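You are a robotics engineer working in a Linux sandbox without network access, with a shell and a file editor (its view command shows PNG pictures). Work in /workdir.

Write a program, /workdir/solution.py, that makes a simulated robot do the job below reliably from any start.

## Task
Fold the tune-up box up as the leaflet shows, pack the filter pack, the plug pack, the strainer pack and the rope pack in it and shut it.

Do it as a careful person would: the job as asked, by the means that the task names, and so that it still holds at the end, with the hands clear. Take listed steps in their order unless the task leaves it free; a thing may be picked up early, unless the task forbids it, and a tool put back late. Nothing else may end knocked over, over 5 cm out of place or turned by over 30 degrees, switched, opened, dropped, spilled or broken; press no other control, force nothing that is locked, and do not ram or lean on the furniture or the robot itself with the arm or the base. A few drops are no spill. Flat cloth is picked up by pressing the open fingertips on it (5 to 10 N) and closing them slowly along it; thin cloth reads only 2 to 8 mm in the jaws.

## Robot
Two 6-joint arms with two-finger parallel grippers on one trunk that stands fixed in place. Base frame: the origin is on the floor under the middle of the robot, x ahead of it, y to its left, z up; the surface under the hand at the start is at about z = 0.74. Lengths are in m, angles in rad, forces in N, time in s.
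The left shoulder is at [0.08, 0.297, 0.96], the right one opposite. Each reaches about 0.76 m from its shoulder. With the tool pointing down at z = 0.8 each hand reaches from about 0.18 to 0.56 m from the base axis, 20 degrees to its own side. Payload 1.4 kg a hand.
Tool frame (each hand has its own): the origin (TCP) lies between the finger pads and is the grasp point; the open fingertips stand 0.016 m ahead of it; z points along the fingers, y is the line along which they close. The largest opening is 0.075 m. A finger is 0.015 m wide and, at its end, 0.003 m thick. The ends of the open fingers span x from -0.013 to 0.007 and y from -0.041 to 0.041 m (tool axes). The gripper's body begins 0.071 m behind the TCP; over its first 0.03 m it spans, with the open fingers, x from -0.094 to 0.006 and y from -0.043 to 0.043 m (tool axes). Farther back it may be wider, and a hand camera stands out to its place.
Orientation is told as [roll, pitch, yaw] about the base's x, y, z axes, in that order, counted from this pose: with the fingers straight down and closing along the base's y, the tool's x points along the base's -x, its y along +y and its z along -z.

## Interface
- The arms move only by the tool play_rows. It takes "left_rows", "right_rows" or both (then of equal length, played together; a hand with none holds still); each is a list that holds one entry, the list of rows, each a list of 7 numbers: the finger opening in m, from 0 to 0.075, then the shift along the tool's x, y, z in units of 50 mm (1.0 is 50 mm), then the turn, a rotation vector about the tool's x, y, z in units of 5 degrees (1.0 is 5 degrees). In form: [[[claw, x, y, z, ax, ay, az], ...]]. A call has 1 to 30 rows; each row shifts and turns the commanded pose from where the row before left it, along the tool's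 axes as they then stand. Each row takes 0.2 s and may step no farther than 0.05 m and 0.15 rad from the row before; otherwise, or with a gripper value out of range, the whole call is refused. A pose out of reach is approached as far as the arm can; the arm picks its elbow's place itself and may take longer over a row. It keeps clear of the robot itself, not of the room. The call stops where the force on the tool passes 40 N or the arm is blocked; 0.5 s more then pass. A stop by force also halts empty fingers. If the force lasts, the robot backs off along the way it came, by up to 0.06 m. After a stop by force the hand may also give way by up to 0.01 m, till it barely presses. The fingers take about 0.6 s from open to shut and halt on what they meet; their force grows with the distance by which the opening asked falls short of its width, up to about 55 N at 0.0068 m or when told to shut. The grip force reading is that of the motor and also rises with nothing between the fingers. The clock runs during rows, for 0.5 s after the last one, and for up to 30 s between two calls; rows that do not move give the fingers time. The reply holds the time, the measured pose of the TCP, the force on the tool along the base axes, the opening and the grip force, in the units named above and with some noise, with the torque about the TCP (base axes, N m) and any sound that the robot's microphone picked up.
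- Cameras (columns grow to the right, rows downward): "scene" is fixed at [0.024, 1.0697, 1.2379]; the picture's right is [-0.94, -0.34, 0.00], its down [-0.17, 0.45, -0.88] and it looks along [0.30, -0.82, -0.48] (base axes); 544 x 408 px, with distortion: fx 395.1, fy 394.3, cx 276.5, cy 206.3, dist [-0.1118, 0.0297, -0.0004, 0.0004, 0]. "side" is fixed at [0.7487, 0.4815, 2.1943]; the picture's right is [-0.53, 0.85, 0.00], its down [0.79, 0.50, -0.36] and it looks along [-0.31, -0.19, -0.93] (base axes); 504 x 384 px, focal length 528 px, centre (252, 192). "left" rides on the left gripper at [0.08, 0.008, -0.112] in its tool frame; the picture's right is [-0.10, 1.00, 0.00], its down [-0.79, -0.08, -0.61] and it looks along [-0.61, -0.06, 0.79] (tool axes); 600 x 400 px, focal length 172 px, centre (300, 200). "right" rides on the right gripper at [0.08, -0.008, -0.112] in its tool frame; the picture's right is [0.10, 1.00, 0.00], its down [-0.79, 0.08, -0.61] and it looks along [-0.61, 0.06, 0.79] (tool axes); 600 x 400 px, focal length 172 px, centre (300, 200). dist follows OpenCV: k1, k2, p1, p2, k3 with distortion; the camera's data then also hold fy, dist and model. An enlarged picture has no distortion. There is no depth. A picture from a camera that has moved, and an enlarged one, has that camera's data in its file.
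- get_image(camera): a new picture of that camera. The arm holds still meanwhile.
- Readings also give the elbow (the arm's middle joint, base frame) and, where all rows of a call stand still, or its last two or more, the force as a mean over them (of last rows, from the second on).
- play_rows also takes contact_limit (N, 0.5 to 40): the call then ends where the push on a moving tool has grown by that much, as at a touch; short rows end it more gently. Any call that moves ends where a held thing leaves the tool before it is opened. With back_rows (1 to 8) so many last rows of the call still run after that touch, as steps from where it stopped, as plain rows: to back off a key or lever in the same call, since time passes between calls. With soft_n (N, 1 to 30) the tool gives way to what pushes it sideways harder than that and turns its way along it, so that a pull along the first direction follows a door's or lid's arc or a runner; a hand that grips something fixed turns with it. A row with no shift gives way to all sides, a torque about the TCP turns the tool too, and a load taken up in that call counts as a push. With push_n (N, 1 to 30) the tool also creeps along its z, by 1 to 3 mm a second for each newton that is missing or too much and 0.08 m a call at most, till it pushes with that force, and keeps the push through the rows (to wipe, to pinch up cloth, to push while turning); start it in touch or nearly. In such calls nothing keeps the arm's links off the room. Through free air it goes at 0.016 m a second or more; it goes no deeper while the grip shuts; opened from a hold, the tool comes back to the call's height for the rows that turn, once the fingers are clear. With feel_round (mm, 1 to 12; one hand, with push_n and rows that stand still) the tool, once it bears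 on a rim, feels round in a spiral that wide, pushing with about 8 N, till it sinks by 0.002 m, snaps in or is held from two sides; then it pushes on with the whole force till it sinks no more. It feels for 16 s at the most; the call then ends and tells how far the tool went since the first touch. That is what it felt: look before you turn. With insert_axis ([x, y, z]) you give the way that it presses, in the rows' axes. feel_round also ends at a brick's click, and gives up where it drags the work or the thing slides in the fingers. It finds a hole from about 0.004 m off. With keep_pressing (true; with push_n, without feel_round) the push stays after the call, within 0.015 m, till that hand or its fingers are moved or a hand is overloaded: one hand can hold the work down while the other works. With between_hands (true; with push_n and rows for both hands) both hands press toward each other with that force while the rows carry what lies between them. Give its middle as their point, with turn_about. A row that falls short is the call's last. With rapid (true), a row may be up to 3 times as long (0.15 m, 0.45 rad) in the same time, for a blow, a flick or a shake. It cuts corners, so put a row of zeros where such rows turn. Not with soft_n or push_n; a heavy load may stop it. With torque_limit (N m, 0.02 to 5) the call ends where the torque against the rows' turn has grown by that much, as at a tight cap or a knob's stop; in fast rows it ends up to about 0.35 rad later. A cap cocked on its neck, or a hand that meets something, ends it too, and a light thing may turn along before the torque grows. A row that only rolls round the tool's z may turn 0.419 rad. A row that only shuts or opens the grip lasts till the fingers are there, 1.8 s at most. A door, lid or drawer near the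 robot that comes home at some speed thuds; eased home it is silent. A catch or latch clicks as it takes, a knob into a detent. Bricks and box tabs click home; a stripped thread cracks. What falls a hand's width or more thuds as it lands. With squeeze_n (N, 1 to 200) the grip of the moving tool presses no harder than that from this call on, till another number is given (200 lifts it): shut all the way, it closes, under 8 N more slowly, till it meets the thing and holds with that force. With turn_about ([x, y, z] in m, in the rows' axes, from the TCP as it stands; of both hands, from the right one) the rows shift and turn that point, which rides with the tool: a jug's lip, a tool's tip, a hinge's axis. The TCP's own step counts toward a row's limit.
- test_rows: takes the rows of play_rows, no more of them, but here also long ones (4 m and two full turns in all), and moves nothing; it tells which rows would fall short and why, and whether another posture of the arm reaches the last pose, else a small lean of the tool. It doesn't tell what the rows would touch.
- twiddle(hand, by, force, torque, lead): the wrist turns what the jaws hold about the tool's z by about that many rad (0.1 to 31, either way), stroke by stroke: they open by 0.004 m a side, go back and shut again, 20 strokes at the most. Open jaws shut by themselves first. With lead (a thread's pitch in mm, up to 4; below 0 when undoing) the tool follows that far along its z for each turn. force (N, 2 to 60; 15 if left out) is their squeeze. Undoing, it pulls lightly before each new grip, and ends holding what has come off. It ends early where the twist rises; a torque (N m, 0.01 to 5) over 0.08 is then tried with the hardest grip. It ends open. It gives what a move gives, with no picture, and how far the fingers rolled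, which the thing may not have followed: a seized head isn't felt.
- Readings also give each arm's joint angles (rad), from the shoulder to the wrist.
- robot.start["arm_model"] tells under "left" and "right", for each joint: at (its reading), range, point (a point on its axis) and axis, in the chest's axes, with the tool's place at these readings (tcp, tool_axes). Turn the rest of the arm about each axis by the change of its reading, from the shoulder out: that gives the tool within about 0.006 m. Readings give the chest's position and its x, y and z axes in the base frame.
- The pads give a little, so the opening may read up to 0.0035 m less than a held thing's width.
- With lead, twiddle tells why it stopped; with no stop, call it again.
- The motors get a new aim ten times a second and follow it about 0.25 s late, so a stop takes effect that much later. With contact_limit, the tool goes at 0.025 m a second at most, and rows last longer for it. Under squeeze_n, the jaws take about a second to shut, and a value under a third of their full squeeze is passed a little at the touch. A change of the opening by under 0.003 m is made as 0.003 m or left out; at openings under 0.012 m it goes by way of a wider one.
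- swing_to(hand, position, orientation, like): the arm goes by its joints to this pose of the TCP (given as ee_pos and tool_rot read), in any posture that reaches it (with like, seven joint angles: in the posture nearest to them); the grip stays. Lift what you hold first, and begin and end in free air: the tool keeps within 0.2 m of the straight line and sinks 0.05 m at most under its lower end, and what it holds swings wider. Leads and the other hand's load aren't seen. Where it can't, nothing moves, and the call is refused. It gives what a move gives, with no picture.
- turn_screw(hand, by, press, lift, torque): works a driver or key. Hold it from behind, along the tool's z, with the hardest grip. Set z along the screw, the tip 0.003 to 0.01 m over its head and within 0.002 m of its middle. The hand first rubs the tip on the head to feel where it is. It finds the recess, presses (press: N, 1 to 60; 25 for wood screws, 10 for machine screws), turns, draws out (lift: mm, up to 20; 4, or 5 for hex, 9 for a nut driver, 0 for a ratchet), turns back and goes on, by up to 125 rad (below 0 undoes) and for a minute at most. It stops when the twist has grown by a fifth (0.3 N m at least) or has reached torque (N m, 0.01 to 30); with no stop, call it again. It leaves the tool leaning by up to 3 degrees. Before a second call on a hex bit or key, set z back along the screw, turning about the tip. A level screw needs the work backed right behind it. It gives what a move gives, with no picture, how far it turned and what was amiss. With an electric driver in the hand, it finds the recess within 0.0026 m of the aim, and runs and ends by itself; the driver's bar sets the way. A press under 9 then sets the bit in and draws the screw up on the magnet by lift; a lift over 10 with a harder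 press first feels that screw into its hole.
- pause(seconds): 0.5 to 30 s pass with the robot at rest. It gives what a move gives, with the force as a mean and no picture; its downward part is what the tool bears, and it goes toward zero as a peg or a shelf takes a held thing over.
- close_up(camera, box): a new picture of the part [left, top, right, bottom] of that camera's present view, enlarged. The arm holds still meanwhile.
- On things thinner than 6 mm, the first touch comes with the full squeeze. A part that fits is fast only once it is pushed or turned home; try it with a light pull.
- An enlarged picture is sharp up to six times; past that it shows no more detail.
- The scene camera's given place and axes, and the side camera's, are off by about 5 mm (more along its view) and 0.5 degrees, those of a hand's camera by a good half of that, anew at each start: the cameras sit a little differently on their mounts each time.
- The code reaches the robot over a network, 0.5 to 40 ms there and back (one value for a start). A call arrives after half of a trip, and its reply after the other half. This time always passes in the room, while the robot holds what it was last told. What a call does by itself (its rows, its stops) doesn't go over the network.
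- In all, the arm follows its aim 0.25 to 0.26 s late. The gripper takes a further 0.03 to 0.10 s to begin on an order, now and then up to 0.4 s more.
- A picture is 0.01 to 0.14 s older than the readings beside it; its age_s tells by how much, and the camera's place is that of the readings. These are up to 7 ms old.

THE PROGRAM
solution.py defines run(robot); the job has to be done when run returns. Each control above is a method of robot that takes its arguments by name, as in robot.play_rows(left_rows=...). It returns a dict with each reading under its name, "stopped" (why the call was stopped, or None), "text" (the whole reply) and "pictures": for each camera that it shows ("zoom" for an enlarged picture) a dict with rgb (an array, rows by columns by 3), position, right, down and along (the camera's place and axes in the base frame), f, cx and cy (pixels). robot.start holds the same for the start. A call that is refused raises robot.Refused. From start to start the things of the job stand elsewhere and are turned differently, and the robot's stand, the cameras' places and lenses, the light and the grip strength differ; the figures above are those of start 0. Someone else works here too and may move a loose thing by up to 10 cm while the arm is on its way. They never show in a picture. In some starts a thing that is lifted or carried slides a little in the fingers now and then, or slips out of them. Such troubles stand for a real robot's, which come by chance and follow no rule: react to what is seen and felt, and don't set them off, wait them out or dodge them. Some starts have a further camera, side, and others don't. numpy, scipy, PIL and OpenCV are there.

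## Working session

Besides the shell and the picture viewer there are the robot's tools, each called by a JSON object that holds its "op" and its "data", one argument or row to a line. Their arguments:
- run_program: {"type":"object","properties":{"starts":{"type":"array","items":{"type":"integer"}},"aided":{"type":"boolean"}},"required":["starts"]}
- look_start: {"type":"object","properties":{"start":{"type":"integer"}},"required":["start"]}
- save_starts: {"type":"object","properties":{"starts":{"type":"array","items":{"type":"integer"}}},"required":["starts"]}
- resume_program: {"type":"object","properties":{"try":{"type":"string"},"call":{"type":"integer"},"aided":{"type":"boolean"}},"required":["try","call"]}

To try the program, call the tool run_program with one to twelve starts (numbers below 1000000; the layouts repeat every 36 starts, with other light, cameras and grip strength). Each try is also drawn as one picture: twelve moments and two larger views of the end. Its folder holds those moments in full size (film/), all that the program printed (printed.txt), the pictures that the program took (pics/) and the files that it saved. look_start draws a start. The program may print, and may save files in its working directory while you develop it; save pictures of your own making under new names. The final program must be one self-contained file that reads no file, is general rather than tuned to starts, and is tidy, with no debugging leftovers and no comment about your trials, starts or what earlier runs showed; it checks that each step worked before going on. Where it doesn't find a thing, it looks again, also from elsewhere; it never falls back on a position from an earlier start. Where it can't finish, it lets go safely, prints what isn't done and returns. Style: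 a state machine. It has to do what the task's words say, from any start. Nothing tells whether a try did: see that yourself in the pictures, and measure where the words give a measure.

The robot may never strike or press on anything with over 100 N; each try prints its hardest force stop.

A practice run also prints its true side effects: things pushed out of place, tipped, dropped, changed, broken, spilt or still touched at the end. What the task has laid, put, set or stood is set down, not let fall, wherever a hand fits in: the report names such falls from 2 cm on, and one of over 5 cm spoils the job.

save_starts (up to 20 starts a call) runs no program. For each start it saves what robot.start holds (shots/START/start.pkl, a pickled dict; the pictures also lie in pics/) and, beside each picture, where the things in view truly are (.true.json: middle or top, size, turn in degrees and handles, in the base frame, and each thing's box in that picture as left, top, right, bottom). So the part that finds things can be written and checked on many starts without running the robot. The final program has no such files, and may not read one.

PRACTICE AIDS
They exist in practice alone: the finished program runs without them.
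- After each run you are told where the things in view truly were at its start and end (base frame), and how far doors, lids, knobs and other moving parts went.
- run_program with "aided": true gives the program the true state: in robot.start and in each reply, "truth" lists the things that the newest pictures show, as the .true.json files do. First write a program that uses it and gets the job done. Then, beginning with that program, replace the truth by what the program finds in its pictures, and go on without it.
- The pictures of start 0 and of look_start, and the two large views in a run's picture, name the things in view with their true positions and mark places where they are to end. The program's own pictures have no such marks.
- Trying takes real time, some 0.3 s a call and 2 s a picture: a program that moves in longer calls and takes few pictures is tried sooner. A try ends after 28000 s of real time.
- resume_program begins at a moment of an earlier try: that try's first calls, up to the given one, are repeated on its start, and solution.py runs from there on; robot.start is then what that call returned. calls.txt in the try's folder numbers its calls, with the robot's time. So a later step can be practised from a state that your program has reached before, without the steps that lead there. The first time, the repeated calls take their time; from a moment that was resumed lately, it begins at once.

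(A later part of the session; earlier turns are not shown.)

```bash
cd /workdir; ls; wc -l src/*.py dev/*.py; cat src/a_geom.py src/b_arm.py
```

```text
dev
pics
runs
shots
solution.py
src
start0
view
   110 src/a_geom.py
   235 src/b_arm.py
    90 src/c_box.py
   407 src/d_see.py
    94 src/e_rig.py
   139 src/f_plan.py
   588 src/g_fold.py
   129 src/h_shut.py
   113 src/i_pack.py
    29 dev/calfit.py
    18 dev/calfit2.py
    27 dev/calfit3.py
    26 dev/chain.py
    31 dev/clear_fit.py
    20 dev/clear_fit2.py
    16 dev/clear_fit3.py
   146 dev/exp.py
    28 dev/feas.py
    22 dev/feas2.py
    21 dev/feas3.py
    46 dev/feas4.py
    55 dev/fit0.py
   299 dev/g_fold_v2.py
    17 dev/geo.py
    10 dev/kin_test.py
    22 dev/layouts.py
    36 dev/mock.py
    11 dev/mont.py
   206 dev/old_g_fold.py
    18 dev/overlay.py
    22 dev/prise_test.py
    14 dev/rect.py
    13 dev/rect2.py
    12 dev/rect3.py
     8 dev/show.py
    24 dev/start_test.py
    19 dev/stiff.py
    10 dev/summ.py
    12 dev/t1.py
    12 dev/tops.py
    29 dev/track_test.py
    18 dev/util.py
  3202 total
import itertools
import math

import cv2
import numpy as np
from scipy import ndimage, optimize
from scipy.spatial import distance
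from scipy.spatial.transform import Rotation

# Lengths are in mm and angles in degrees everywhere; the robot's units appear only in Robot calls.

X, Y, Z = np.eye(3)
TOOL_DOWN = np.diag([-1.0, 1.0, -1.0])
HANDS = ("left", "right")
TIP = 16.0                      # the fingertips lie this far ahead of the TCP
OPEN = 75.0


class Trouble(Exception):
    """A step did not work."""


class NoRoom(Trouble):
    """The arms can't do a step where the things now stand."""


def unit(v):
    v = np.asarray(v, float)
    return v / np.linalg.norm(v)


def wrap(angle, period=360.0):
    return (angle + period / 2) % period - period / 2


def sind(a):
    return math.sin(math.radians(a))


def cosd(a):
    return math.cos(math.radians(a))


def heading(v):
    return math.degrees(math.atan2(v[1], v[0]))


def rot(axis, angle):
    x, y, z = unit(axis)
    k = np.array([[0, -z, y], [z, 0, -x], [-y, x, 0]])
    return np.eye(3) + sind(angle) * k + (1 - cosd(angle)) * k @ k


def rotvec(R):
    return np.degrees(Rotation.from_matrix(R).as_rotvec())


def from_rotvec(v):
    return Rotation.from_rotvec(np.radians(v)).as_matrix()


def frame(R=None, p=(0, 0, 0)):
    T = np.eye(4)
    if R is not None:
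        T[:3, :3] = R
    T[:3, 3] = p
    return T


def shift(*p):
    return frame(None, p[0] if len(p) == 1 else p)


def inv(T):
    return frame(T[:3, :3].T, -T[:3, :3].T @ T[:3, 3])


def apply(T, points):
    return np.asarray(points, float) @ T[:3, :3].T + T[:3, 3]


def turn_about(point, axis, angle):
    R = rot(axis, angle)
    return frame(R, point - R @ np.asarray(point, float))


def planar(x, y, yaw, z=0.0):
    return frame(rot(Z, yaw), (x, y, z))


def blend(A, B, s):
    turn = from_rotvec(s * rotvec(A[:3, :3].T @ B[:3, :3]))
    return frame(A[:3, :3] @ turn, (1 - s) * A[:3, 3] + s * B[:3, 3])


def apart(A, B):
    """Distance and angle between two poses."""
    return np.linalg.norm(A[:3, 3] - B[:3, 3]), np.linalg.norm(rotvec(A[:3, :3].T @ B[:3, :3]))


def aim(along, camera_side):
    """Tool orientation with the fingers pointing along one direction and the camera toward another."""
    z = unit(along)
    x = unit(np.asarray(camera_side, float) - z * np.dot(z, camera_side))
    return np.column_stack([x, np.cross(z, x), z])


def tip_pose(R, point, tip=(0, 0, TIP)):
    """The TCP pose that puts a given point of the fingers on a point."""
    return frame(R, np.asarray(point, float) - R @ np.asarray(tip, float))
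from a_geom import *


# ---------------------------------------------------------------- arms

JOINT_LOW = np.array([-148.0, -88.0, 2.0, -88.0, 2.0, -118.0])
JOINT_HIGH = np.array([173.0, 118.0, 175.0, 88.0, 178.0, 118.0])
SHOULDER_Z = 960.0
UPPER_ARM, FOREARM, FOREARM_SLOPE = 264.0, math.hypot(245, 60), math.atan2(60, 245)
WRIST_IN_TOOL = np.array([-44.0, 0.0, -166.3])
JOINT_STIFFNESS = np.array([4.0, 7.0, 5.5, 0.3, 0.3, 0.17])     # N m per degree


def side_of(hand):
    return 1.0 if hand == "left" else -1.0


def arm_base(hand):
    return np.array([60.0, 300.0 * side_of(hand), SHOULDER_Z])


def posture(hand, T):
    """Joint angles for a TCP pose, the margin to the nearest joint limit, and points along the arm."""
    s = side_of(hand)
    wrist = apply(T, WRIST_IN_TOOL)
    d = wrist - arm_base(hand)
    yaw = heading(d)
    plane = rot(Z, yaw)
    R = plane.T @ T[:3, :3]
    pitch = math.atan2(-R[0, 2], -R[2, 2])
    roll = math.degrees(math.asin(max(-1.0, min(1.0, R[1, 2]))))
    rest = (rot(Y, math.degrees(pitch)) @ rot(X, roll)).T @ R @ TOOL_DOWN
    spin = heading(rest[:, 0])
    r = math.hypot(d[0], d[1]) - 20 + 74 * math.sin(pitch)
    h = d[2] + 74 * math.cos(pitch)
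    span = math.hypot(r, h)
    spare = UPPER_ARM + FOREARM - span
    span = min(max(span, 30.0), UPPER_ARM + FOREARM - 1e-6)
    upper = math.atan2(h, r) + math.acos((UPPER_ARM ** 2 + span ** 2 - FOREARM ** 2) / (2 * UPPER_ARM * span))
    er, eh = UPPER_ARM * math.cos(upper), UPPER_ARM * math.sin(upper)
    fore = math.degrees(FOREARM_SLOPE - math.atan2(h - eh, r - er))
    q2 = 90 - math.degrees(upper)
    q = np.array([-s * yaw, q2, 90 + fore - q2, 90 + math.degrees(pitch) - fore, 90 + s * roll, s * spin])
    margin = min(np.min(q - JOINT_LOW), np.min(JOINT_HIGH - q), spare)
    points = [arm_base(hand) + plane @ (20 + a, 0, b) for a, b in ((0, 0), (er, eh), (r, h))] + [wrist]
    return q, margin, np.array(points)


def true_pose(hand, q, errors=np.zeros(27)):
    """The TCP pose for joint readings, given the arm's errors: 6 joint offsets, then 7 link shifts."""
    s = side_of(hand)
    q = q + errors[:6]
    links = ((rot(Z, -s * q[0]), arm_base(hand)), (rot(Y, q[1]), (20, 0, 0)), (rot(Y, q[2] - 90), (0, 0, 264)),
             (rot(Y, q[3] - 90), (245, 0, 60)), (rot(X, s * (q[4] - 90)), (0, 0, -74)),
             (rot(Z, s * q[5]), (0, 0, 0)), (TOOL_DOWN, (-44, 0, -166.3)))
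    T = np.eye(4)
    for (R, p), off in zip(links, errors[6:].reshape(7, 3)):
        T = T @ frame(R, p + off)
    return T


def joint_give(hand, q, point):
    """How far each joint gives way per newton along x, y and z at a point of the tool."""
    here = apply(true_pose(hand, q), point)
    levers = np.array([apply(true_pose(hand, q + 0.01 * e), point) - here for e in np.eye(6)]) / math.radians(10)
    return levers / JOINT_STIFFNESS[:, None]


def camera_mount(hand):
    s = side_of(hand)
    axes = np.array([[-0.0978 * s, -0.7866, -0.6096], [0.9952, -0.0773 * s, -0.0599 * s], [0, -0.6126, 0.7904]])
    return frame(Rotation.from_matrix(axes).as_matrix(), (79.8, 7.8 * s, -112.0))


def cuboid(xs, ys, zs):
    return np.array([(x, y, z) for x in xs for y in ys for z in zs], float)


CORNERS = cuboid((-1, 1), (-1, 1), (-1, 1))


def rod(a, b, radius):
    along = unit(np.subtract(b, a))
    across = unit(np.cross(along, X if abs(along[0]) < 0.8 else Y))
    ring = np.array([rot(along, k * 45) @ across for k in range(8)]) * radius * 1.05
    return np.vstack([a + ring, b + ring])


def gripper_parts(hand, gap):
    """Convex pieces of the gripper in the tool frame."""
    levels = ((TIP, -5, 3), (-14, -35, 7.5), (-42, -64, 19), (-52, -100, 23), (-65, -100, 23))
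    parts = []
    for s in (-1, 1):
        rings = [cuboid((x, 7), (s * gap / 2, s * (gap / 2 + t)), (z,)) for z, x, t in levels]
        parts += [np.vstack(pair) for pair in zip(rings, rings[1:])]
    y = 8 * side_of(hand)
    return parts + [cuboid((-97, 7), (-43, 43), (-90, -65)), rod((-44, 0, -90), (-44, 0, -200), 29),
                    cuboid((68, 98), (y - 12, y + 12), (-135, -105)), rod((-20, 0, -122), (75, y, -124), 6)]


def arm_parts(hand, T):
    """Convex pieces of the arm in the base frame."""
    shoulder, elbow, forearm_end, wrist = posture(hand, T)[2]
    outward = unit(np.cross(T[:3, 2], np.cross(Z, wrist - shoulder)))
    return [rod(shoulder, elbow, 42), rod(elbow, forearm_end, 45), rod(forearm_end, wrist, 40),
            rod(wrist, wrist + 72 * outward, 32), rod(forearm_end, wrist + 55 * outward, 32)]


def build_finger_balls():
    """Balls (x, distance from the pad, z, radius) that fill one finger."""
    balls = []
    for depth in (1.5, 6, 11, 17, 24, 31, 39, 48, 58, 70):
        radius = np.interp(depth, (0, 30, 58, 68), (3, 7.5, 19, 23)) / 2
        back = np.interp(depth, (0, 58, 68), (-5, -64, -100)) + radius
        count = math.ceil((7 - radius - back) / max(5, 1.3 * radius)) + 1
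        balls += [(x, radius, TIP - depth, radius) for x in np.linspace(back, 7 - radius, count)]
    return np.array(balls)


FINGER_BALLS = build_finger_balls()
PALM_BALLS = np.array([(x, y, -78, 14) for x in (-84, -64, -44, -24, -6) for y in (-30, -10, 10, 30)]
                      + [(-44, 0, -z, 30) for z in (105, 125, 145, 166)]
                      + [(83, 0, -120, 24), (50, 0, -123, 12), (25, 0, -123, 12), (0, 0, -122, 12)], float)


def finger_balls(T, gap):
    x, y, z, radius = FINGER_BALLS.T
    centres = np.vstack([np.c_[x, s * (gap / 2 + y), z] for s in (-1, 1)])
    return np.c_[apply(T, centres), np.tile(radius, 2)]


def arm_balls(T, joints):
    """Balls (centre, radius) round the gripper's body and the arm, in the base frame."""
    shoulder, elbow, forearm_end, wrist = joints
    outward = unit(np.cross(T[:3, 2], np.cross(Z, wrist - shoulder)))
    arm = [(*forearm_end, 52), (*(wrist + 65 * outward), 38), (*((forearm_end + wrist) / 2 + 58 * outward), 34)]
    arm += [(*(forearm_end + s * (elbow - forearm_end)), 36) for s in (0.2, 0.4, 0.6, 0.8)]
    return np.vstack([np.c_[apply(T, PALM_BALLS[:, :3]), PALM_BALLS[:, 3]], arm])


class Hands:
    """Moves the two tools through absolute poses and keeps track of what they were told."""

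    def __init__(self, robot):
        self.robot = robot
        self.reply = robot.start
        self.told = {h: self.pose(h) for h in HANDS}
        self.grip = {h: OPEN for h in HANDS}

    def pose(self, hand):
        R = Rotation.from_euler("xyz", self.reply[hand + "_tool_rot"]).as_matrix() @ TOOL_DOWN
        return frame(R, 1000 * np.array(self.reply[hand + "_ee_pos"]))

    def force(self, hand):
        return np.array(self.reply[hand + "_contact_force"], float)

    def gap(self, hand):
        return 1000 * self.reply[hand + "_finger_gap"]

    def swing(self, hand, T):
        """Goes by the joints; returns whether the robot found a way."""
        q = np.radians(posture(hand, T)[0])
        try:
            self.reply = self.robot.swing_to(
                hand=hand, position=(T[:3, 3] / 1000).tolist(), like=np.insert(q, 2, 0.0).tolist(),
                orientation=Rotation.from_matrix(T[:3, :3] @ TOOL_DOWN).as_euler("xyz").tolist())
        except self.robot.Refused:
            return False
        self.told[hand] = self.pose(hand) if self.reply["stopped"] else T.copy()
        return not self.reply["stopped"]

    def move(self, paths, speed=150.0, turn=35.0, grips=None, settle=0, **options):
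        """Follows the waypoints {hand: [pose, ...]}, with one opening for all of them or one for each.

        Two hands pass their waypoints together. Returns why the robot stopped early, or None.
        """
        step, twist = min(0.2 * speed, 45.0), min(0.2 * turn, 8.0)
        count = max(1, *(len(p) for p in paths.values()))
        stops, openings = {}, {}
        for h, path in paths.items():
            stops[h] = [self.told[h], *path]
            stops[h] += stops[h][-1:] * (count - len(path))
            wanted = (grips or {}).get(h, self.grip[h])
            openings[h] = [self.grip[h], *wanted] if np.ndim(wanted) else [wanted] * (count + 1)
        marks = []
        for i in range(count):
            legs = [apart(*s[i:i + 2]) for s in stops.values()]
            n = max(1, math.ceil(max(max(d / step, a / twist) for d, a in legs) - 1e-6))
            marks += [(i, (k + 1) / n) for k in range(n)]
        marks += marks[-1:] * settle
        for first in range(0, len(marks), 30):
            tracks, rows = {}, {}
            for h in paths:
                part = marks[first:first + 30]
                tracks[h] = [self.told[h]] + [blend(*stops[h][i:i + 2], s) for i, s in part]
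                widths = [np.clip(np.interp(s, (0, 1), openings[h][i:i + 2]), 0, OPEN) for i, s in part]
                rows[h + "_rows"] = [[self._row(*leg) for leg in zip(widths, tracks[h], tracks[h][1:])]]
                self.grip[h] = float(widths[-1])
            self.reply = self.robot.play_rows(**rows, **options)
            stopped = self.reply["stopped"] or ("out of reach" if "out of reach" in self.reply["text"] else None)
            for h, track in tracks.items():
                self.told[h] = self._told_after(h, track, stopped)
            if stopped:
                return stopped
        return None

    @staticmethod
    def _row(width, A, B):
        step = inv(A) @ B
        return [float(width) / 1000] + (step[:3, 3] / 50).tolist() + (rotvec(step[:3, :3]) / 5).tolist()

    def _told_after(self, hand, track, stopped):
        if not stopped:
            return track[-1]
        here = self.pose(hand)
        if "row's line" not in stopped:
            return here
        fine = [blend(a, b, s) for a, b in zip(track, track[1:]) for s in np.linspace(0, 1, 21)]
        return min(fine, key=lambda T: np.dot(apart(T, here), (1.0, 0.5)))

    def go(self, hand, *poses, grip=None, **options):
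        return self.move({hand: list(poses)}, grips=None if grip is None else {hand: grip}, **options)

    def set_grip(self, hand, width, **options):
        return self.go(hand, grip=width, settle=1, **options)

    def pause(self, seconds):
        self.reply = self.robot.pause(seconds=seconds)

    def picture(self, camera, box=None):
        if box is None:
            self.seen = self.robot.get_image(camera=camera)
        else:
            self.seen = self.robot.close_up(camera=camera, box=[int(round(b)) for b in box])
        return self.seen["pictures"][camera if box is None else "zoom"]
```

```bash
cd /workdir; cat src/c_box.py src/d_see.py
```

```text
from b_arm import *


# ---------------------------------------------------------------- the box

CARD = 3.0
FLUTE = 7.65
TABLE_Z = 740.0


def mirrored(outline):
    return [(-u, v) for u, v in outline[::-1]]


def symmetric(half):
    return half + mirrored(half)


def build_panels():
    """Panel name -> (parent, point on its crease, crease axis, outline), in the flat blank.

    The origin lies on the table under the middle of the floor; the lid is toward +v.
    """
    ear = [(100, 83.5), (148, 83.5), (148, 124), (138, 143.2), (100, 143.2)]
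    wing = [(92.5, 146.3), (100, 148), (110, 154.3), (120, 164), (129, 179), (137.2, 195.3), (137.2, 278.7),
            (92.5, 295.6)]
    panels = {
        "floor": (None, (0, 0), X, symmetric([(96.5, -86.6), (96.5, 86.6)])),
        "front": ("floor", (0, -86.6), -X, symmetric([(98, -140), (98, -86.6)])),
        "ridge": ("front", (0, -139.7), -X, symmetric([(94.3, -146.4), (94.5, -140)])),
        "inner": ("ridge", (0, -146.4), -X, symmetric([(36, -198), (38, -201), (68, -201), (70, -198),
                                                       (91, -198), (94.3, -146.4)])),
        "back": ("floor", (0, 86.6), X, symmetric([(96.5, 86.6), (96.5, 140)])),
        "lid": ("back", (0, 139.7), X, symmetric([(92.5, 140), (92.5, 302.7)])),
        "flap": ("lid", (0, 302.3), X, symmetric([(87, 302.7), (76, 347.5)])),
    }
    for name, s in (("near", -1), ("far", 1)):
        def place(outline, s=s):
            return outline if s > 0 else mirrored(outline)
        panels[name + " side"] = ("floor", (s * 96.5, 0), -s * Y,
                                  place([(96.5, -83.5), (149.7, -83.5), (149.7, 83.5), (96.5, 83.5)]))
        panels[name + " front ear"] = (name + " side", (0, -83.2), -X, place([(u, -v) for u, v in ear[::-1]]))
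        panels[name + " back ear"] = (name + " side", (0, 83.2), X, place(ear))
        panels[name + " wing"] = ("lid", (s * 92.5, 0), -s * Y, place(wing))
    return {name: (parent, np.array([*point, CARD / 2]), axis, np.array(outline, float))
            for name, (parent, point, axis, outline) in panels.items()}


PANELS = build_panels()
CREASES = [name for name in PANELS if name != "floor"]


def panel_frames(angles):
    """Where each panel of the flat blank goes under the given crease angles."""
    frames = {"floor": np.eye(4)}
    for name in CREASES:
        parent, point, axis, _ = PANELS[name]
        frames[name] = frames[parent] @ turn_about(point, axis, angles.get(name, 0.0))
    return frames


class View:
    """A picture with its camera; the pose's columns are right, down and along."""

    def __init__(self, name, picture):
        self.name = name
        self.rgb = np.asarray(picture["rgb"])
        R = Rotation.from_matrix(np.column_stack([picture[k] for k in ("right", "down", "along")])).as_matrix()
        self.given = self.pose = frame(R, 1000 * np.asarray(picture["position"], float))
        self.f = np.array([picture["f"], picture.get("fy", picture["f"])], float)
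        self.centre = np.array([picture["cx"], picture["cy"]], float) - 0.5
        self.size = self.rgb.shape[1::-1]
        if picture.get("dist") is not None:
            K = np.array([[self.f[0], 0, self.centre[0]], [0, self.f[1], self.centre[1]], [0, 0, 1]])
            self.rgb = cv2.undistort(self.rgb, K, np.asarray(picture["dist"], float))

    def project(self, points, pose=None):
        c = apply(inv(self.pose if pose is None else pose), points)
        return self.centre + self.f * c[..., :2] / np.maximum(c[..., 2:], 1.0)

    def rays(self, pixels):
        xy = (np.asarray(pixels, float) - self.centre) / self.f
        return np.concatenate([xy, np.ones_like(xy[..., :1])], -1) @ self.pose[:3, :3].T

    def on_level(self, pixels, z):
        d = self.rays(pixels)
        return self.pose[:3, 3] + d * ((z - self.pose[2, 3]) / d[..., 2:])

    def holds(self, pixels, border=0.0):
        return np.all((pixels >= border) & (pixels <= np.array(self.size) - 1 - border), axis=-1)
from c_box import *


# ---------------------------------------------------------------- seeing

PACK_HUES = {"rope": (200, 245), "plug": (39, 62), "filter": (85, 165), "strainer": (-15, 14)}
TABLE_TINT = np.exp([0.11, 0.0, -0.10])


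def colour_gains(view):
    """Factors that take out a camera's colour cast, judged by the dark table ahead of the robot."""
    pixels = view.project(cuboid(range(360, 700, 10), range(-420, 500, 10), (TABLE_Z,)))[:, None]
    pixels = pixels[view.holds(pixels[:, 0]) & (sample(view.hidden, pixels)[:, 0] < 0.1)]
    if len(pixels) < 50:
        return np.ones(3)
    colours = sample(cv2.GaussianBlur(view.rgb.astype(np.float32), (0, 0), 1.5), pixels)[:, 0] + 2
    colours = colours[colours[:, 0] <= np.median(colours[:, 0])]
    return TABLE_TINT / np.median(colours / colours[:, 1:2], axis=0)


def card_likeness(rgb):
    """0 to 1 for each pixel: how much its colour is that of brown card, whatever the shade."""
    c = cv2.GaussianBlur(rgb.astype(np.float32), (0, 0), 0.7) + 2
    warmth = np.log(c[..., 0] / c[..., 2])
    tint = np.log(c[..., 0] / c[..., 1]) - 0.42 * warmth
    return (np.clip((warmth - 0.25) / 0.2, 0, 1) * np.clip((1.25 - warmth) / 0.15, 0, 1)
            * np.clip((0.18 - abs(tint)) / 0.06, 0, 1) * np.clip((c[..., 0] - 25) / 20, 0, 1))


def sample(image, pixels):
    p = np.asarray(pixels, np.float32)
    return cv2.remap(image, p[..., 0], p[..., 1], cv2.INTER_LINEAR, borderMode=cv2.BORDER_REPLICATE)


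def silhouette(view, parts):
    """Mask of the convex pieces (base frame) in a picture."""
    mask = np.zeros(view.size[::-1], np.uint8)
    for part in parts:
        depth = apply(inv(view.pose), part)[:, 2] - 25
        ahead, behind = depth > 0, depth <= 0
        if not ahead.any():
            continue
        s = (depth[ahead, None] / (depth[ahead, None] - depth[None, behind]))[..., None]
        cuts = (part[ahead, None] * (1 - s) + part[None, behind] * s).reshape(-1, 3)
        pixels = np.clip(view.project(np.vstack([part[ahead], cuts])), -2e4, 2e4)
        cv2.fillConvexPoly(mask, cv2.convexHull(np.round(pixels).astype(np.int32)), 1)
    return mask


def colour_mask(view, name):
    """The pixels that have the colour of a pack, or the white of the leaflet."""
    smooth = cv2.GaussianBlur(view.rgb.astype(np.float32) / 255, (0, 0), 0.6)
    hue, strength, light = cv2.cvtColor(smooth, cv2.COLOR_RGB2HSV).transpose(2, 0, 1)
    if name == "leaflet":
        mask = (strength < 0.2) & (light > 0.62)
    else:
        low, high = PACK_HUES[name]
        mask = ((hue - low) % 360 < high - low) & (strength > {"plug": 0.56, "strainer": 0.45}.get(name, 0.33)) & (light > 0.08)
    return (mask & (view.robot == 0)).astype(np.uint8)


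def blobs(mask, joined, least):
    """The convex outlines of the largest patches of a mask; patches nearer than some pixels count as one."""
    labels, _ = ndimage.label(cv2.dilate(mask, np.ones((joined, joined), np.uint8)))
    areas = np.bincount((labels * mask).ravel())[1:]
    return [cv2.convexHull(np.argwhere((labels == i + 1) & (mask > 0))[:, ::-1].astype(np.int32))[:, 0].astype(float)
            for i in np.argsort(-areas)[:6] if areas[i] >= least]


def fit_cuboid(view, outline, half, pose_of, guesses, hidden):
    """Fits a cuboid, whose pose is a function of some numbers, to a convex outline that may be cut short.

    Returns the pose, the misfit in mm and the share of the outline that was in plain view."""
    ways = np.array([(cosd(a), sind(a)) for a in range(0, 360, 10)])
    extent = outline @ ways.T
    beyond = outline[extent.argmax(0)] + 2.5 * ways
    plain = view.holds(beyond) & (sample(cv2.dilate(hidden, np.ones((5, 5), np.uint8)), beyond[:, None])[:, 0] == 0)

    def misfit(p):
        F = pose_of(p)
        over = (view.project(apply(F, CORNERS * half)) @ ways.T).max(0) - extent.max(0) - 0.5
        scale = max(apply(inv(view.pose), F[:3, 3])[2], 50.0) / view.f[0]
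        return scale * np.where(plain, over, np.minimum(over, 0.03 * over))

    result = min((optimize.least_squares(misfit, p, loss="soft_l1", f_scale=2.0, max_nfev=30) for p in guesses),
                 key=lambda r: r.cost)
    return pose_of(result.x), math.sqrt(np.sum(result.fun ** 2) / max(plain.sum(), 1)), plain.mean()


def table_edge(views, inward, offsets, alongs):
    """The line (inward normal, offset) on the table's level where brightness jumps in the views from above the table."""
    best = 0.35, (inward, offsets[0])
    for normal in (rot(Z, turn) @ inward for turn in np.arange(-3, 3.1, 0.75)):
        points = offsets[:, None, None] * normal + alongs[None, :, None] * np.cross(Z, normal) + TABLE_Z * Z
        jump, seen = np.zeros(len(offsets)), np.zeros(len(offsets))
        for view in views:
            pixels = [view.project(points + side * normal) for side in (4, -4)]
            clear = np.all([view.holds(p) & (sample(view.hidden + view.card, p) < 0.3) for p in pixels], axis=0)
            clear &= (np.linalg.norm(pixels[0] - pixels[1], axis=2) > 2) & (offsets < view.pose[:3, 3] @ normal + 30)[:, None]
            inner, outer = (np.log(sample(view.rgb[..., 1].astype(np.float32), p) + 10) for p in pixels)
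            jump += np.sum(clear * np.clip(np.abs(outer - inner) / 0.3, 0, 1), axis=1)
            seen += clear.sum(1)
        scores = ndimage.gaussian_filter1d(jump / (seen + 15), 1.0)
        best = max(best, (scores.max(), (normal, offsets[scores.argmax()])), key=lambda option: option[0])
    return best[1]


def build_edge_samples():
    """Points along the panels' outlines, with panel number, direction along and direction outward."""
    rows = []
    for i, (_, _, _, outline) in enumerate(PANELS.values()):
        after = np.roll(outline, -1, 0)
        turn = np.sign(np.sum(outline[:, 0] * after[:, 1] - outline[:, 1] * after[:, 0]))
        for a, b in zip(outline, after):
            length = np.linalg.norm(b - a)
            count, t = int(length / 6), (b - a) / length
            rows += [[i, *(a + (k + 0.5) / count * (b - a)), CARD / 2, *t, 0, turn * t[1], -turn * t[0], 0]
                     for k in range(count)]
    rows = np.array(rows)
    return rows[:, 0].astype(int), rows[:, 1:4], rows[:, 4:7], rows[:, 7:]


EDGE_PANEL, EDGE_POINT, EDGE_ALONG, EDGE_OUT = build_edge_samples()


def panel_slabs(frames):
    return [apply(frames[name], np.vstack([np.c_[outline, np.full(len(outline), z)] for z in (0, CARD)]))
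            for name, (_, _, _, outline) in PANELS.items()]


def edge_points(frames):
    stack = np.array([frames[name] for name in PANELS])[EDGE_PANEL]
    return np.einsum("nij,nj->ni", stack[:, :3, :3], EDGE_POINT) + stack[:, :3, 3]


def outline_in(view, frames):
    """The points of the box's outer contour: panel numbers, places, pixels and outward directions."""
    R, middle = np.array([frames[name][:3, :3] for name in PANELS])[EDGE_PANEL], edge_points(frames)
    along, out = np.einsum("nij,nj->ni", R, EDGE_ALONG), np.einsum("nij,nj->ni", R, EDGE_OUT)
    across = np.cross(middle - view.pose[:3, 3], along)
    across *= np.sign(np.sum(across * out, 1))[:, None] / (np.linalg.norm(across, axis=1)[:, None] + 1e-9)
    points = middle + R[:, :, 2] * (CARD / 2 * np.sign(np.sum(across * R[:, :, 2], 1)))[:, None]
    pixels = view.project(points)
    tangent = view.project(points + along) - pixels
    normal = np.c_[tangent[:, 1], -tangent[:, 0]] / (np.linalg.norm(tangent, axis=1)[:, None] + 1e-9)
    normal *= np.sign(np.sum((view.project(points + across) - pixels) * normal, 1))[:, None]
    box = silhouette(view, panel_slabs(frames)).astype(np.float32)
    beyond = sample(box, pixels[:, None] + np.array([2.5, 4.0])[None, :, None] * normal[:, None]).max(1)
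    keep = view.holds(pixels, 4) & (apply(inv(view.pose), points)[:, 2] > 40) & (beyond < 0.3)
    return EDGE_PANEL[keep], points[keep], pixels[keep], normal[keep]


def find_card_edges(view, pixels, normals, reach, hidden):
    """Offsets along the normals to where the card ends, and whether such an edge was found."""
    s = np.arange(-np.ceil(reach.max()) - 4, np.ceil(reach.max()) + 4.01, 0.5)
    line = pixels[:, None] + s[None, :, None] * normals[:, None]
    step = ndimage.correlate1d(sample(view.card, line), np.r_[np.ones(6), 0, -np.ones(6)] / 6, mode="nearest")
    slope = -ndimage.gaussian_filter1d(sample(view.warm, line), 1.5, order=1)
    usable = (step > 0.45) & (abs(s) <= reach[:, None]) & (sample(hidden, line) < 0.1) & view.holds(line, 2)
    score = np.where(usable, slope, 0) * np.exp(-0.5 * (s / reach[:, None]) ** 2)
    i, n = np.clip(score.argmax(1), 1, len(s) - 2), np.arange(len(pixels))
    a, b, c = slope[n, i - 1], slope[n, i], slope[n, i + 1]
    return s[i] + 0.5 * np.clip(0.5 * (a - c) / (a - 2 * b + c - 1e-9), -1, 1), score[n, i] > 0.6


def edge_pairs(view, frames, depths):
    """Pairs of points just inside and just outside the box's contour."""
    R = np.array([frames[name][:3, :3] for name in PANELS])[EDGE_PANEL]
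    middle, out = edge_points(frames), np.einsum("nij,nj->ni", R, EDGE_OUT)
    middle, out = np.tile(middle[::2], (len(depths), 1)), np.vstack([depth * out[::2] for depth in depths])
    box, beyond = silhouette(view, panel_slabs(frames)).astype(np.float32), view.project(middle + out)
    keep = (sample(box, beyond[:, None])[:, 0] < 0.1) & view.holds(beyond)
    return (middle - out)[keep], (middle + out)[keep]


def best_shift(views, frames, pivot, spans, steps, depths):
    """The move (x, y, yaw) on the table that puts most card inside the box's contour and least outside."""
    xs, ys, yaws = (step * np.arange(-math.ceil(span / step), math.ceil(span / step) + 1) for span, step in zip(spans, steps))
    shifts = cuboid(xs, ys, (0,))
    scores = np.zeros((len(yaws), len(shifts)))
    for view in views:
        pairs = edge_pairs(view, frames, depths)
        for row, yaw in zip(scores, yaws if len(pairs[0]) else ()):
            pixels = [view.project(apply(turn_about(pivot, Z, yaw), points) + shifts[:, None]) for points in pairs]
            clear = np.all([view.holds(p) & (sample(view.hidden, p) < 0.1) for p in pixels], axis=0)
            row += np.sum(clear * (sample(view.card, pixels[0]) - sample(view.card, pixels[1]) - 0.3), axis=1)
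    scores -= 0.05 * (np.linalg.norm(shifts, axis=1) + 3 * np.abs(yaws)[:, None])
    i, j = np.unravel_index(scores.argmax(), scores.shape)
    return np.array([*shifts[j, :2], yaws[i]])


def flutes(view, F, ear):
    """How strongly the pattern of the card's flutes shows where an ear's upper edge would be."""
    su, sv = np.sign(PANELS[ear][3][0])
    v = np.arange(88.0, 143.0)
    u = np.interp(v, (124, 143.2), (148, 138))
    lines = [np.c_[su * (u + du), sv * v, np.full(len(v), z)] for z in np.linspace(-1, 4, 5) for du in (-1.5, 0, 1.5)]
    pixels = view.project(apply(F, np.array(lines)))
    shade = np.log(sample(view.rgb[..., 0].astype(np.float32), pixels) + 10)
    ripple = np.clip(shade - ndimage.uniform_filter1d(shade, 8, axis=1), -0.3, 0.3)
    ripple *= (sample(view.hidden, pixels) < 0.1) * view.holds(pixels)
    return np.abs(np.mean(ripple * np.exp(2j * np.pi * v / FLUTE), 1)).max()


def agreement(view, frames, panel=""):
    """How well the box's silhouette covers card, in square millimetres; an ear also counts by its cut edge."""
    scale = np.linalg.norm(frames["floor"][:3, 3] - view.pose[:3, 3]) / view.f[0]
    score = scale ** 2 * np.sum(silhouette(view, panel_slabs(frames)) * (view.card - 0.5) * (1 - view.hidden))
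    return score + (1e4 * flutes(view, frames[panel], panel) if panel.endswith(" ear") else 0.0)


def is_plain(view, pixels, normals, middle):
    """Whether the contour can be told there: the card is lit, and what lies behind it is the table near by."""
    lit = sample(view.rgb[..., 0].astype(np.float32), (pixels - 3 * normals)[:, None])[:, 0] > 45
    near = np.linalg.norm(view.on_level(pixels, TABLE_Z) - middle, axis=1) < 480
    return lit & near & (view.rays(pixels)[:, 2] < 0)


class Estimate:
    """Kalman filter over the errors of arms and cameras, the box's place and its crease angles."""

    SLACK = np.array([1.6] * 3 + [0.3] * 3)

    def __init__(self):
        spreads = {"place": [1.0, 1.0, 0.2], "creases": [0.2] * len(CREASES)}
        for hand in HANDS:
            spreads[hand, "arm"] = [3.0] * 6 + [12.0] * 3 + [2.0] * 15 + [3.0] * 3
            spreads[hand, "mount"] = [3.5] * 3 + [0.35] * 3
            spreads[hand, "slack"] = list(self.SLACK)
        for camera in ("scene", "side"):
            spreads[camera] = [8.0, 8.0, 12.0] + [0.7] * 3
        ends = np.cumsum([len(s) for s in spreads.values()])
        self.part = {key: np.arange(end - len(s), end) for (key, s), end in zip(spreads.items(), ends)}
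        self.P = np.diag(np.concatenate(list(spreads.values())) ** 2)
        self.x = np.zeros(ends[-1])
        self.last_joints = {}
        self.lying_on = "floor"

    def loosen(self, index, spread, value=None):
        """Forgets what was known about some of the state."""
        self.P[index, :] = self.P[:, index] = 0
        self.P[index, index] = np.square(spread)
        if value is not None:
            self.x[index] = value

    def blur(self, index, spread):
        """Adds to the uncertainty of some of the state."""
        self.P[index, index] += np.square(spread)

    def crease_index(self, name):
        return self.part["creases"][CREASES.index(name)]

    def box(self, x=None):
        return planar(*(self.x if x is None else x)[self.part["place"]], TABLE_Z)

    def move_box(self, T):
        self.x[self.part["place"]] = *T[:2, 3], heading(T[:, 0])

    def angles(self, x=None):
        return dict(zip(CREASES, (self.x if x is None else x)[self.part["creases"]]))

    def frames(self, x=None, changes=None):
        """Where the panels of the flat blank now are, or would be with some angles changed."""
        frames = panel_frames({**self.angles(x), **(changes or {})})
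        root = self.box(x) @ inv(frames[self.lying_on])
        return {name: root @ F for name, F in frames.items()}

    @staticmethod
    def nudge(d):
        return frame(from_rotvec(d[3:]), d[:3])

    def tool_at(self, hand, q, x=None):
        x = self.x if x is None else x
        return true_pose(hand, q, x[self.part[hand, "arm"]]) @ self.nudge(x[self.part[hand, "slack"]])

    def tool(self, hand, read, x=None):
        """Where the TCP truly is when it reads as given."""
        return self.tool_at(hand, posture(hand, read)[0], x)

    def reading(self, hand, true):
        """What the TCP has to read to be truly at a pose."""
        read = true
        for _ in range(4):
            read = read @ inv(self.tool(hand, read)) @ true
        return read

    def camera(self, view, x=None):
        x = self.x if x is None else x
        if view.name not in HANDS:
            return view.given @ self.nudge(x[self.part[view.name]])
        mount = camera_mount(view.name)
        return self.tool(view.name, view.given @ inv(mount), x) @ mount @ self.nudge(x[self.part[view.name, "mount"]])

    def arm_moved(self, hand, read):
        """The play in the joints is the less known the farther the arm has gone since its last picture."""
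        q = posture(hand, read)[0]
        kept = math.exp(-np.abs(q - self.last_joints.get(hand, q)).max() / 20)
        index = self.part[hand, "slack"]
        self.x[index] *= kept
        self.P[index, :] *= kept
        self.P[:, index] *= kept
        self.P[index, index] += (1 - kept ** 2) * self.SLACK ** 2
        self.last_joints[hand] = q

    def _jacobian(self, view, x, panels, points, normals):
        """How far each contour point moves along its normal, per unit of each state variable."""
        pose, eps = self.camera(view, x), 0.01
        J = np.zeros((len(points), len(x)))
        pixels = view.project(points, pose)
        keys = [(view.name, k) for k in ("arm", "mount", "slack")] if view.name in HANDS else [view.name]
        for j in np.concatenate([self.part[k] for k in keys]):
            moved = self.camera(view, x + eps * (np.arange(len(x)) == j))
            J[:, j] = np.sum((view.project(points, moved) - pixels) * normals, 1) / eps
        back = np.array([inv(F) for F in self.frames(x).values()])
        for j in np.concatenate([self.part["place"], self.part["creases"]]):
            change = (np.array(list(self.frames(x + eps * (np.arange(len(x)) == j)).values())) @ back)[panels]
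            moved = np.einsum("nij,nj->ni", change[:, :3, :3], points) + change[:, :3, 3]
            J[:, j] = np.sum((view.project(moved, pose) - pixels) * normals, 1) / eps
        return J

    def _solve(self, x, J, offsets, weights):
        """One Kalman update, linearised at x."""
        information = np.linalg.inv(self.P) + J.T @ (J * weights[:, None])
        P = np.linalg.inv(information)
        return self.x + P @ (J.T @ (weights * (offsets + J @ (x - self.x)))), P

    def search(self, views, span, turn):
        """Looks for the box round its last place, first coarsely, then finely; returns the state with that place."""
        x, index = self.x.copy(), self.part["place"]
        for spans, steps, depths in (((span, span, turn), (12, 12, 5), (9, 20)), ((9, 9, 4), (3, 3, 1.3), (4, 8))):
            x[index] += best_shift(views, self.frames(x), self.box(x)[:3, 3], spans, steps, depths)
        return x

    def scan(self, views, x, crease):
        """Tries a crease at all angles, and enters the one that agrees best with the pictures."""
        index = [self.crease_index(name) for name in ((crease, "inner") if crease == "ridge" else (crease,))]
        angles = np.arange(0, 111, 3.0)
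        scores = []
        for angle in angles:
            x[index] = angle / len(index)
            scores.append(sum(agreement(view, self.frames(x), crease) for view in views))
        x[index] = angles[np.argmax(scores)] / len(index)
        self.loosen(index, 5.0, x[index])

    def fit(self, views, x, least=0.6):
        """Takes in the box's contour from pictures, starting from a guess of the state.

        Returns the share of the contour that was found in place."""
        P = self.P
        for widest in (18, 12, 8, 5, 3, 2.5):
            J, offsets, found, reach, plain = [], [], [], [], []
            for view in views:
                view.pose = self.camera(view, x)
                panels, points, pixels, normals = outline_in(view, self.frames(x))
                clear = sample(view.hidden, pixels[:, None])[:, 0] < 0.1 if len(pixels) else np.zeros(0, bool)
                if clear.sum() < 5:
                    continue
                J.append(self._jacobian(view, x, panels[clear], points[clear], normals[clear]))
                reach.append(np.clip(3 * np.sqrt(np.sum(J[-1] @ self.P * J[-1], 1)), 2.5, widest))
                edges = find_card_edges(view, pixels[clear], normals[clear], reach[-1], view.hidden)
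                offsets.append(edges[0])
                found.append(edges[1])
                plain.append(edges[1] | is_plain(view, pixels[clear], normals[clear], self.box(x)[:3, 3]))
            if not J:
                return 0.0
            J, offsets, found, reach, plain = (np.concatenate(a) for a in (J, offsets, found, reach, plain))
            start, rest = x, offsets
            for scale in (1.0, 0.5, 0.25, 0.15):
                weights = found / (1 + (rest / np.maximum(scale * reach, 0.7)) ** 2) ** 2
                x, P = self._solve(start, J, offsets, weights)
                rest = offsets - J @ (x - start)
        share = np.sum(found & (abs(rest) < 1.2)) / max(plain.sum(), 30)
        if share >= least:
            self.x, self.P = x, P
        for view in views:
            view.pose = self.camera(view)
        return share

    def fit_fingertips(self, view, gap):
        """Ties a hand camera to its fingers, from a close picture of the open fingertips over card."""
        hand = view.name
        index = self.part[hand, "mount"]
        tips = np.array([(6.3, s * (gap / 2 + 1.3), 15.3) for s in (-1, 1)])

        def predict(d):
            return view.project(tips, camera_mount(hand) @ self.nudge(d)).ravel()

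        seen, scale = [], view.f[0] / 172
        for u, v in predict(self.x[index]).reshape(2, 2):
            left, top = int(u - 14 * scale), int(v - 14 * scale)
            if left < 0 or top < 0:
                return False
            red = cv2.GaussianBlur(view.rgb[top:int(v + 14 * scale), left:int(u + 14 * scale), 0], (0, 0), 1.0)
            labels, _ = ndimage.label(red < 0.5 * (np.percentile(red, 3) + np.percentile(red, 65)))
            bottom = labels[-1][labels[-1] > 0]
            if not bottom.size:
                return False
            rows, columns = np.nonzero(labels == np.bincount(bottom).argmax())
            near = rows <= rows.min() + 0.8 * scale
            if rows.min() == 0 or np.ptp(columns[near]) > 5 * scale:
                return False
            seen += [left + columns[near].mean(), top + rows.min() - 0.5]
        J = np.zeros((4, len(self.x)))
        base = predict(self.x[index])
        J[:, index] = np.column_stack([(predict(self.x[index] + 0.01 * e) - base) / 0.01 for e in np.eye(6)])
        self.x, self.P = self._solve(self.x, J, np.array(seen) - base, np.full(4, 1 / (0.25 * scale) ** 2))
        return True
```

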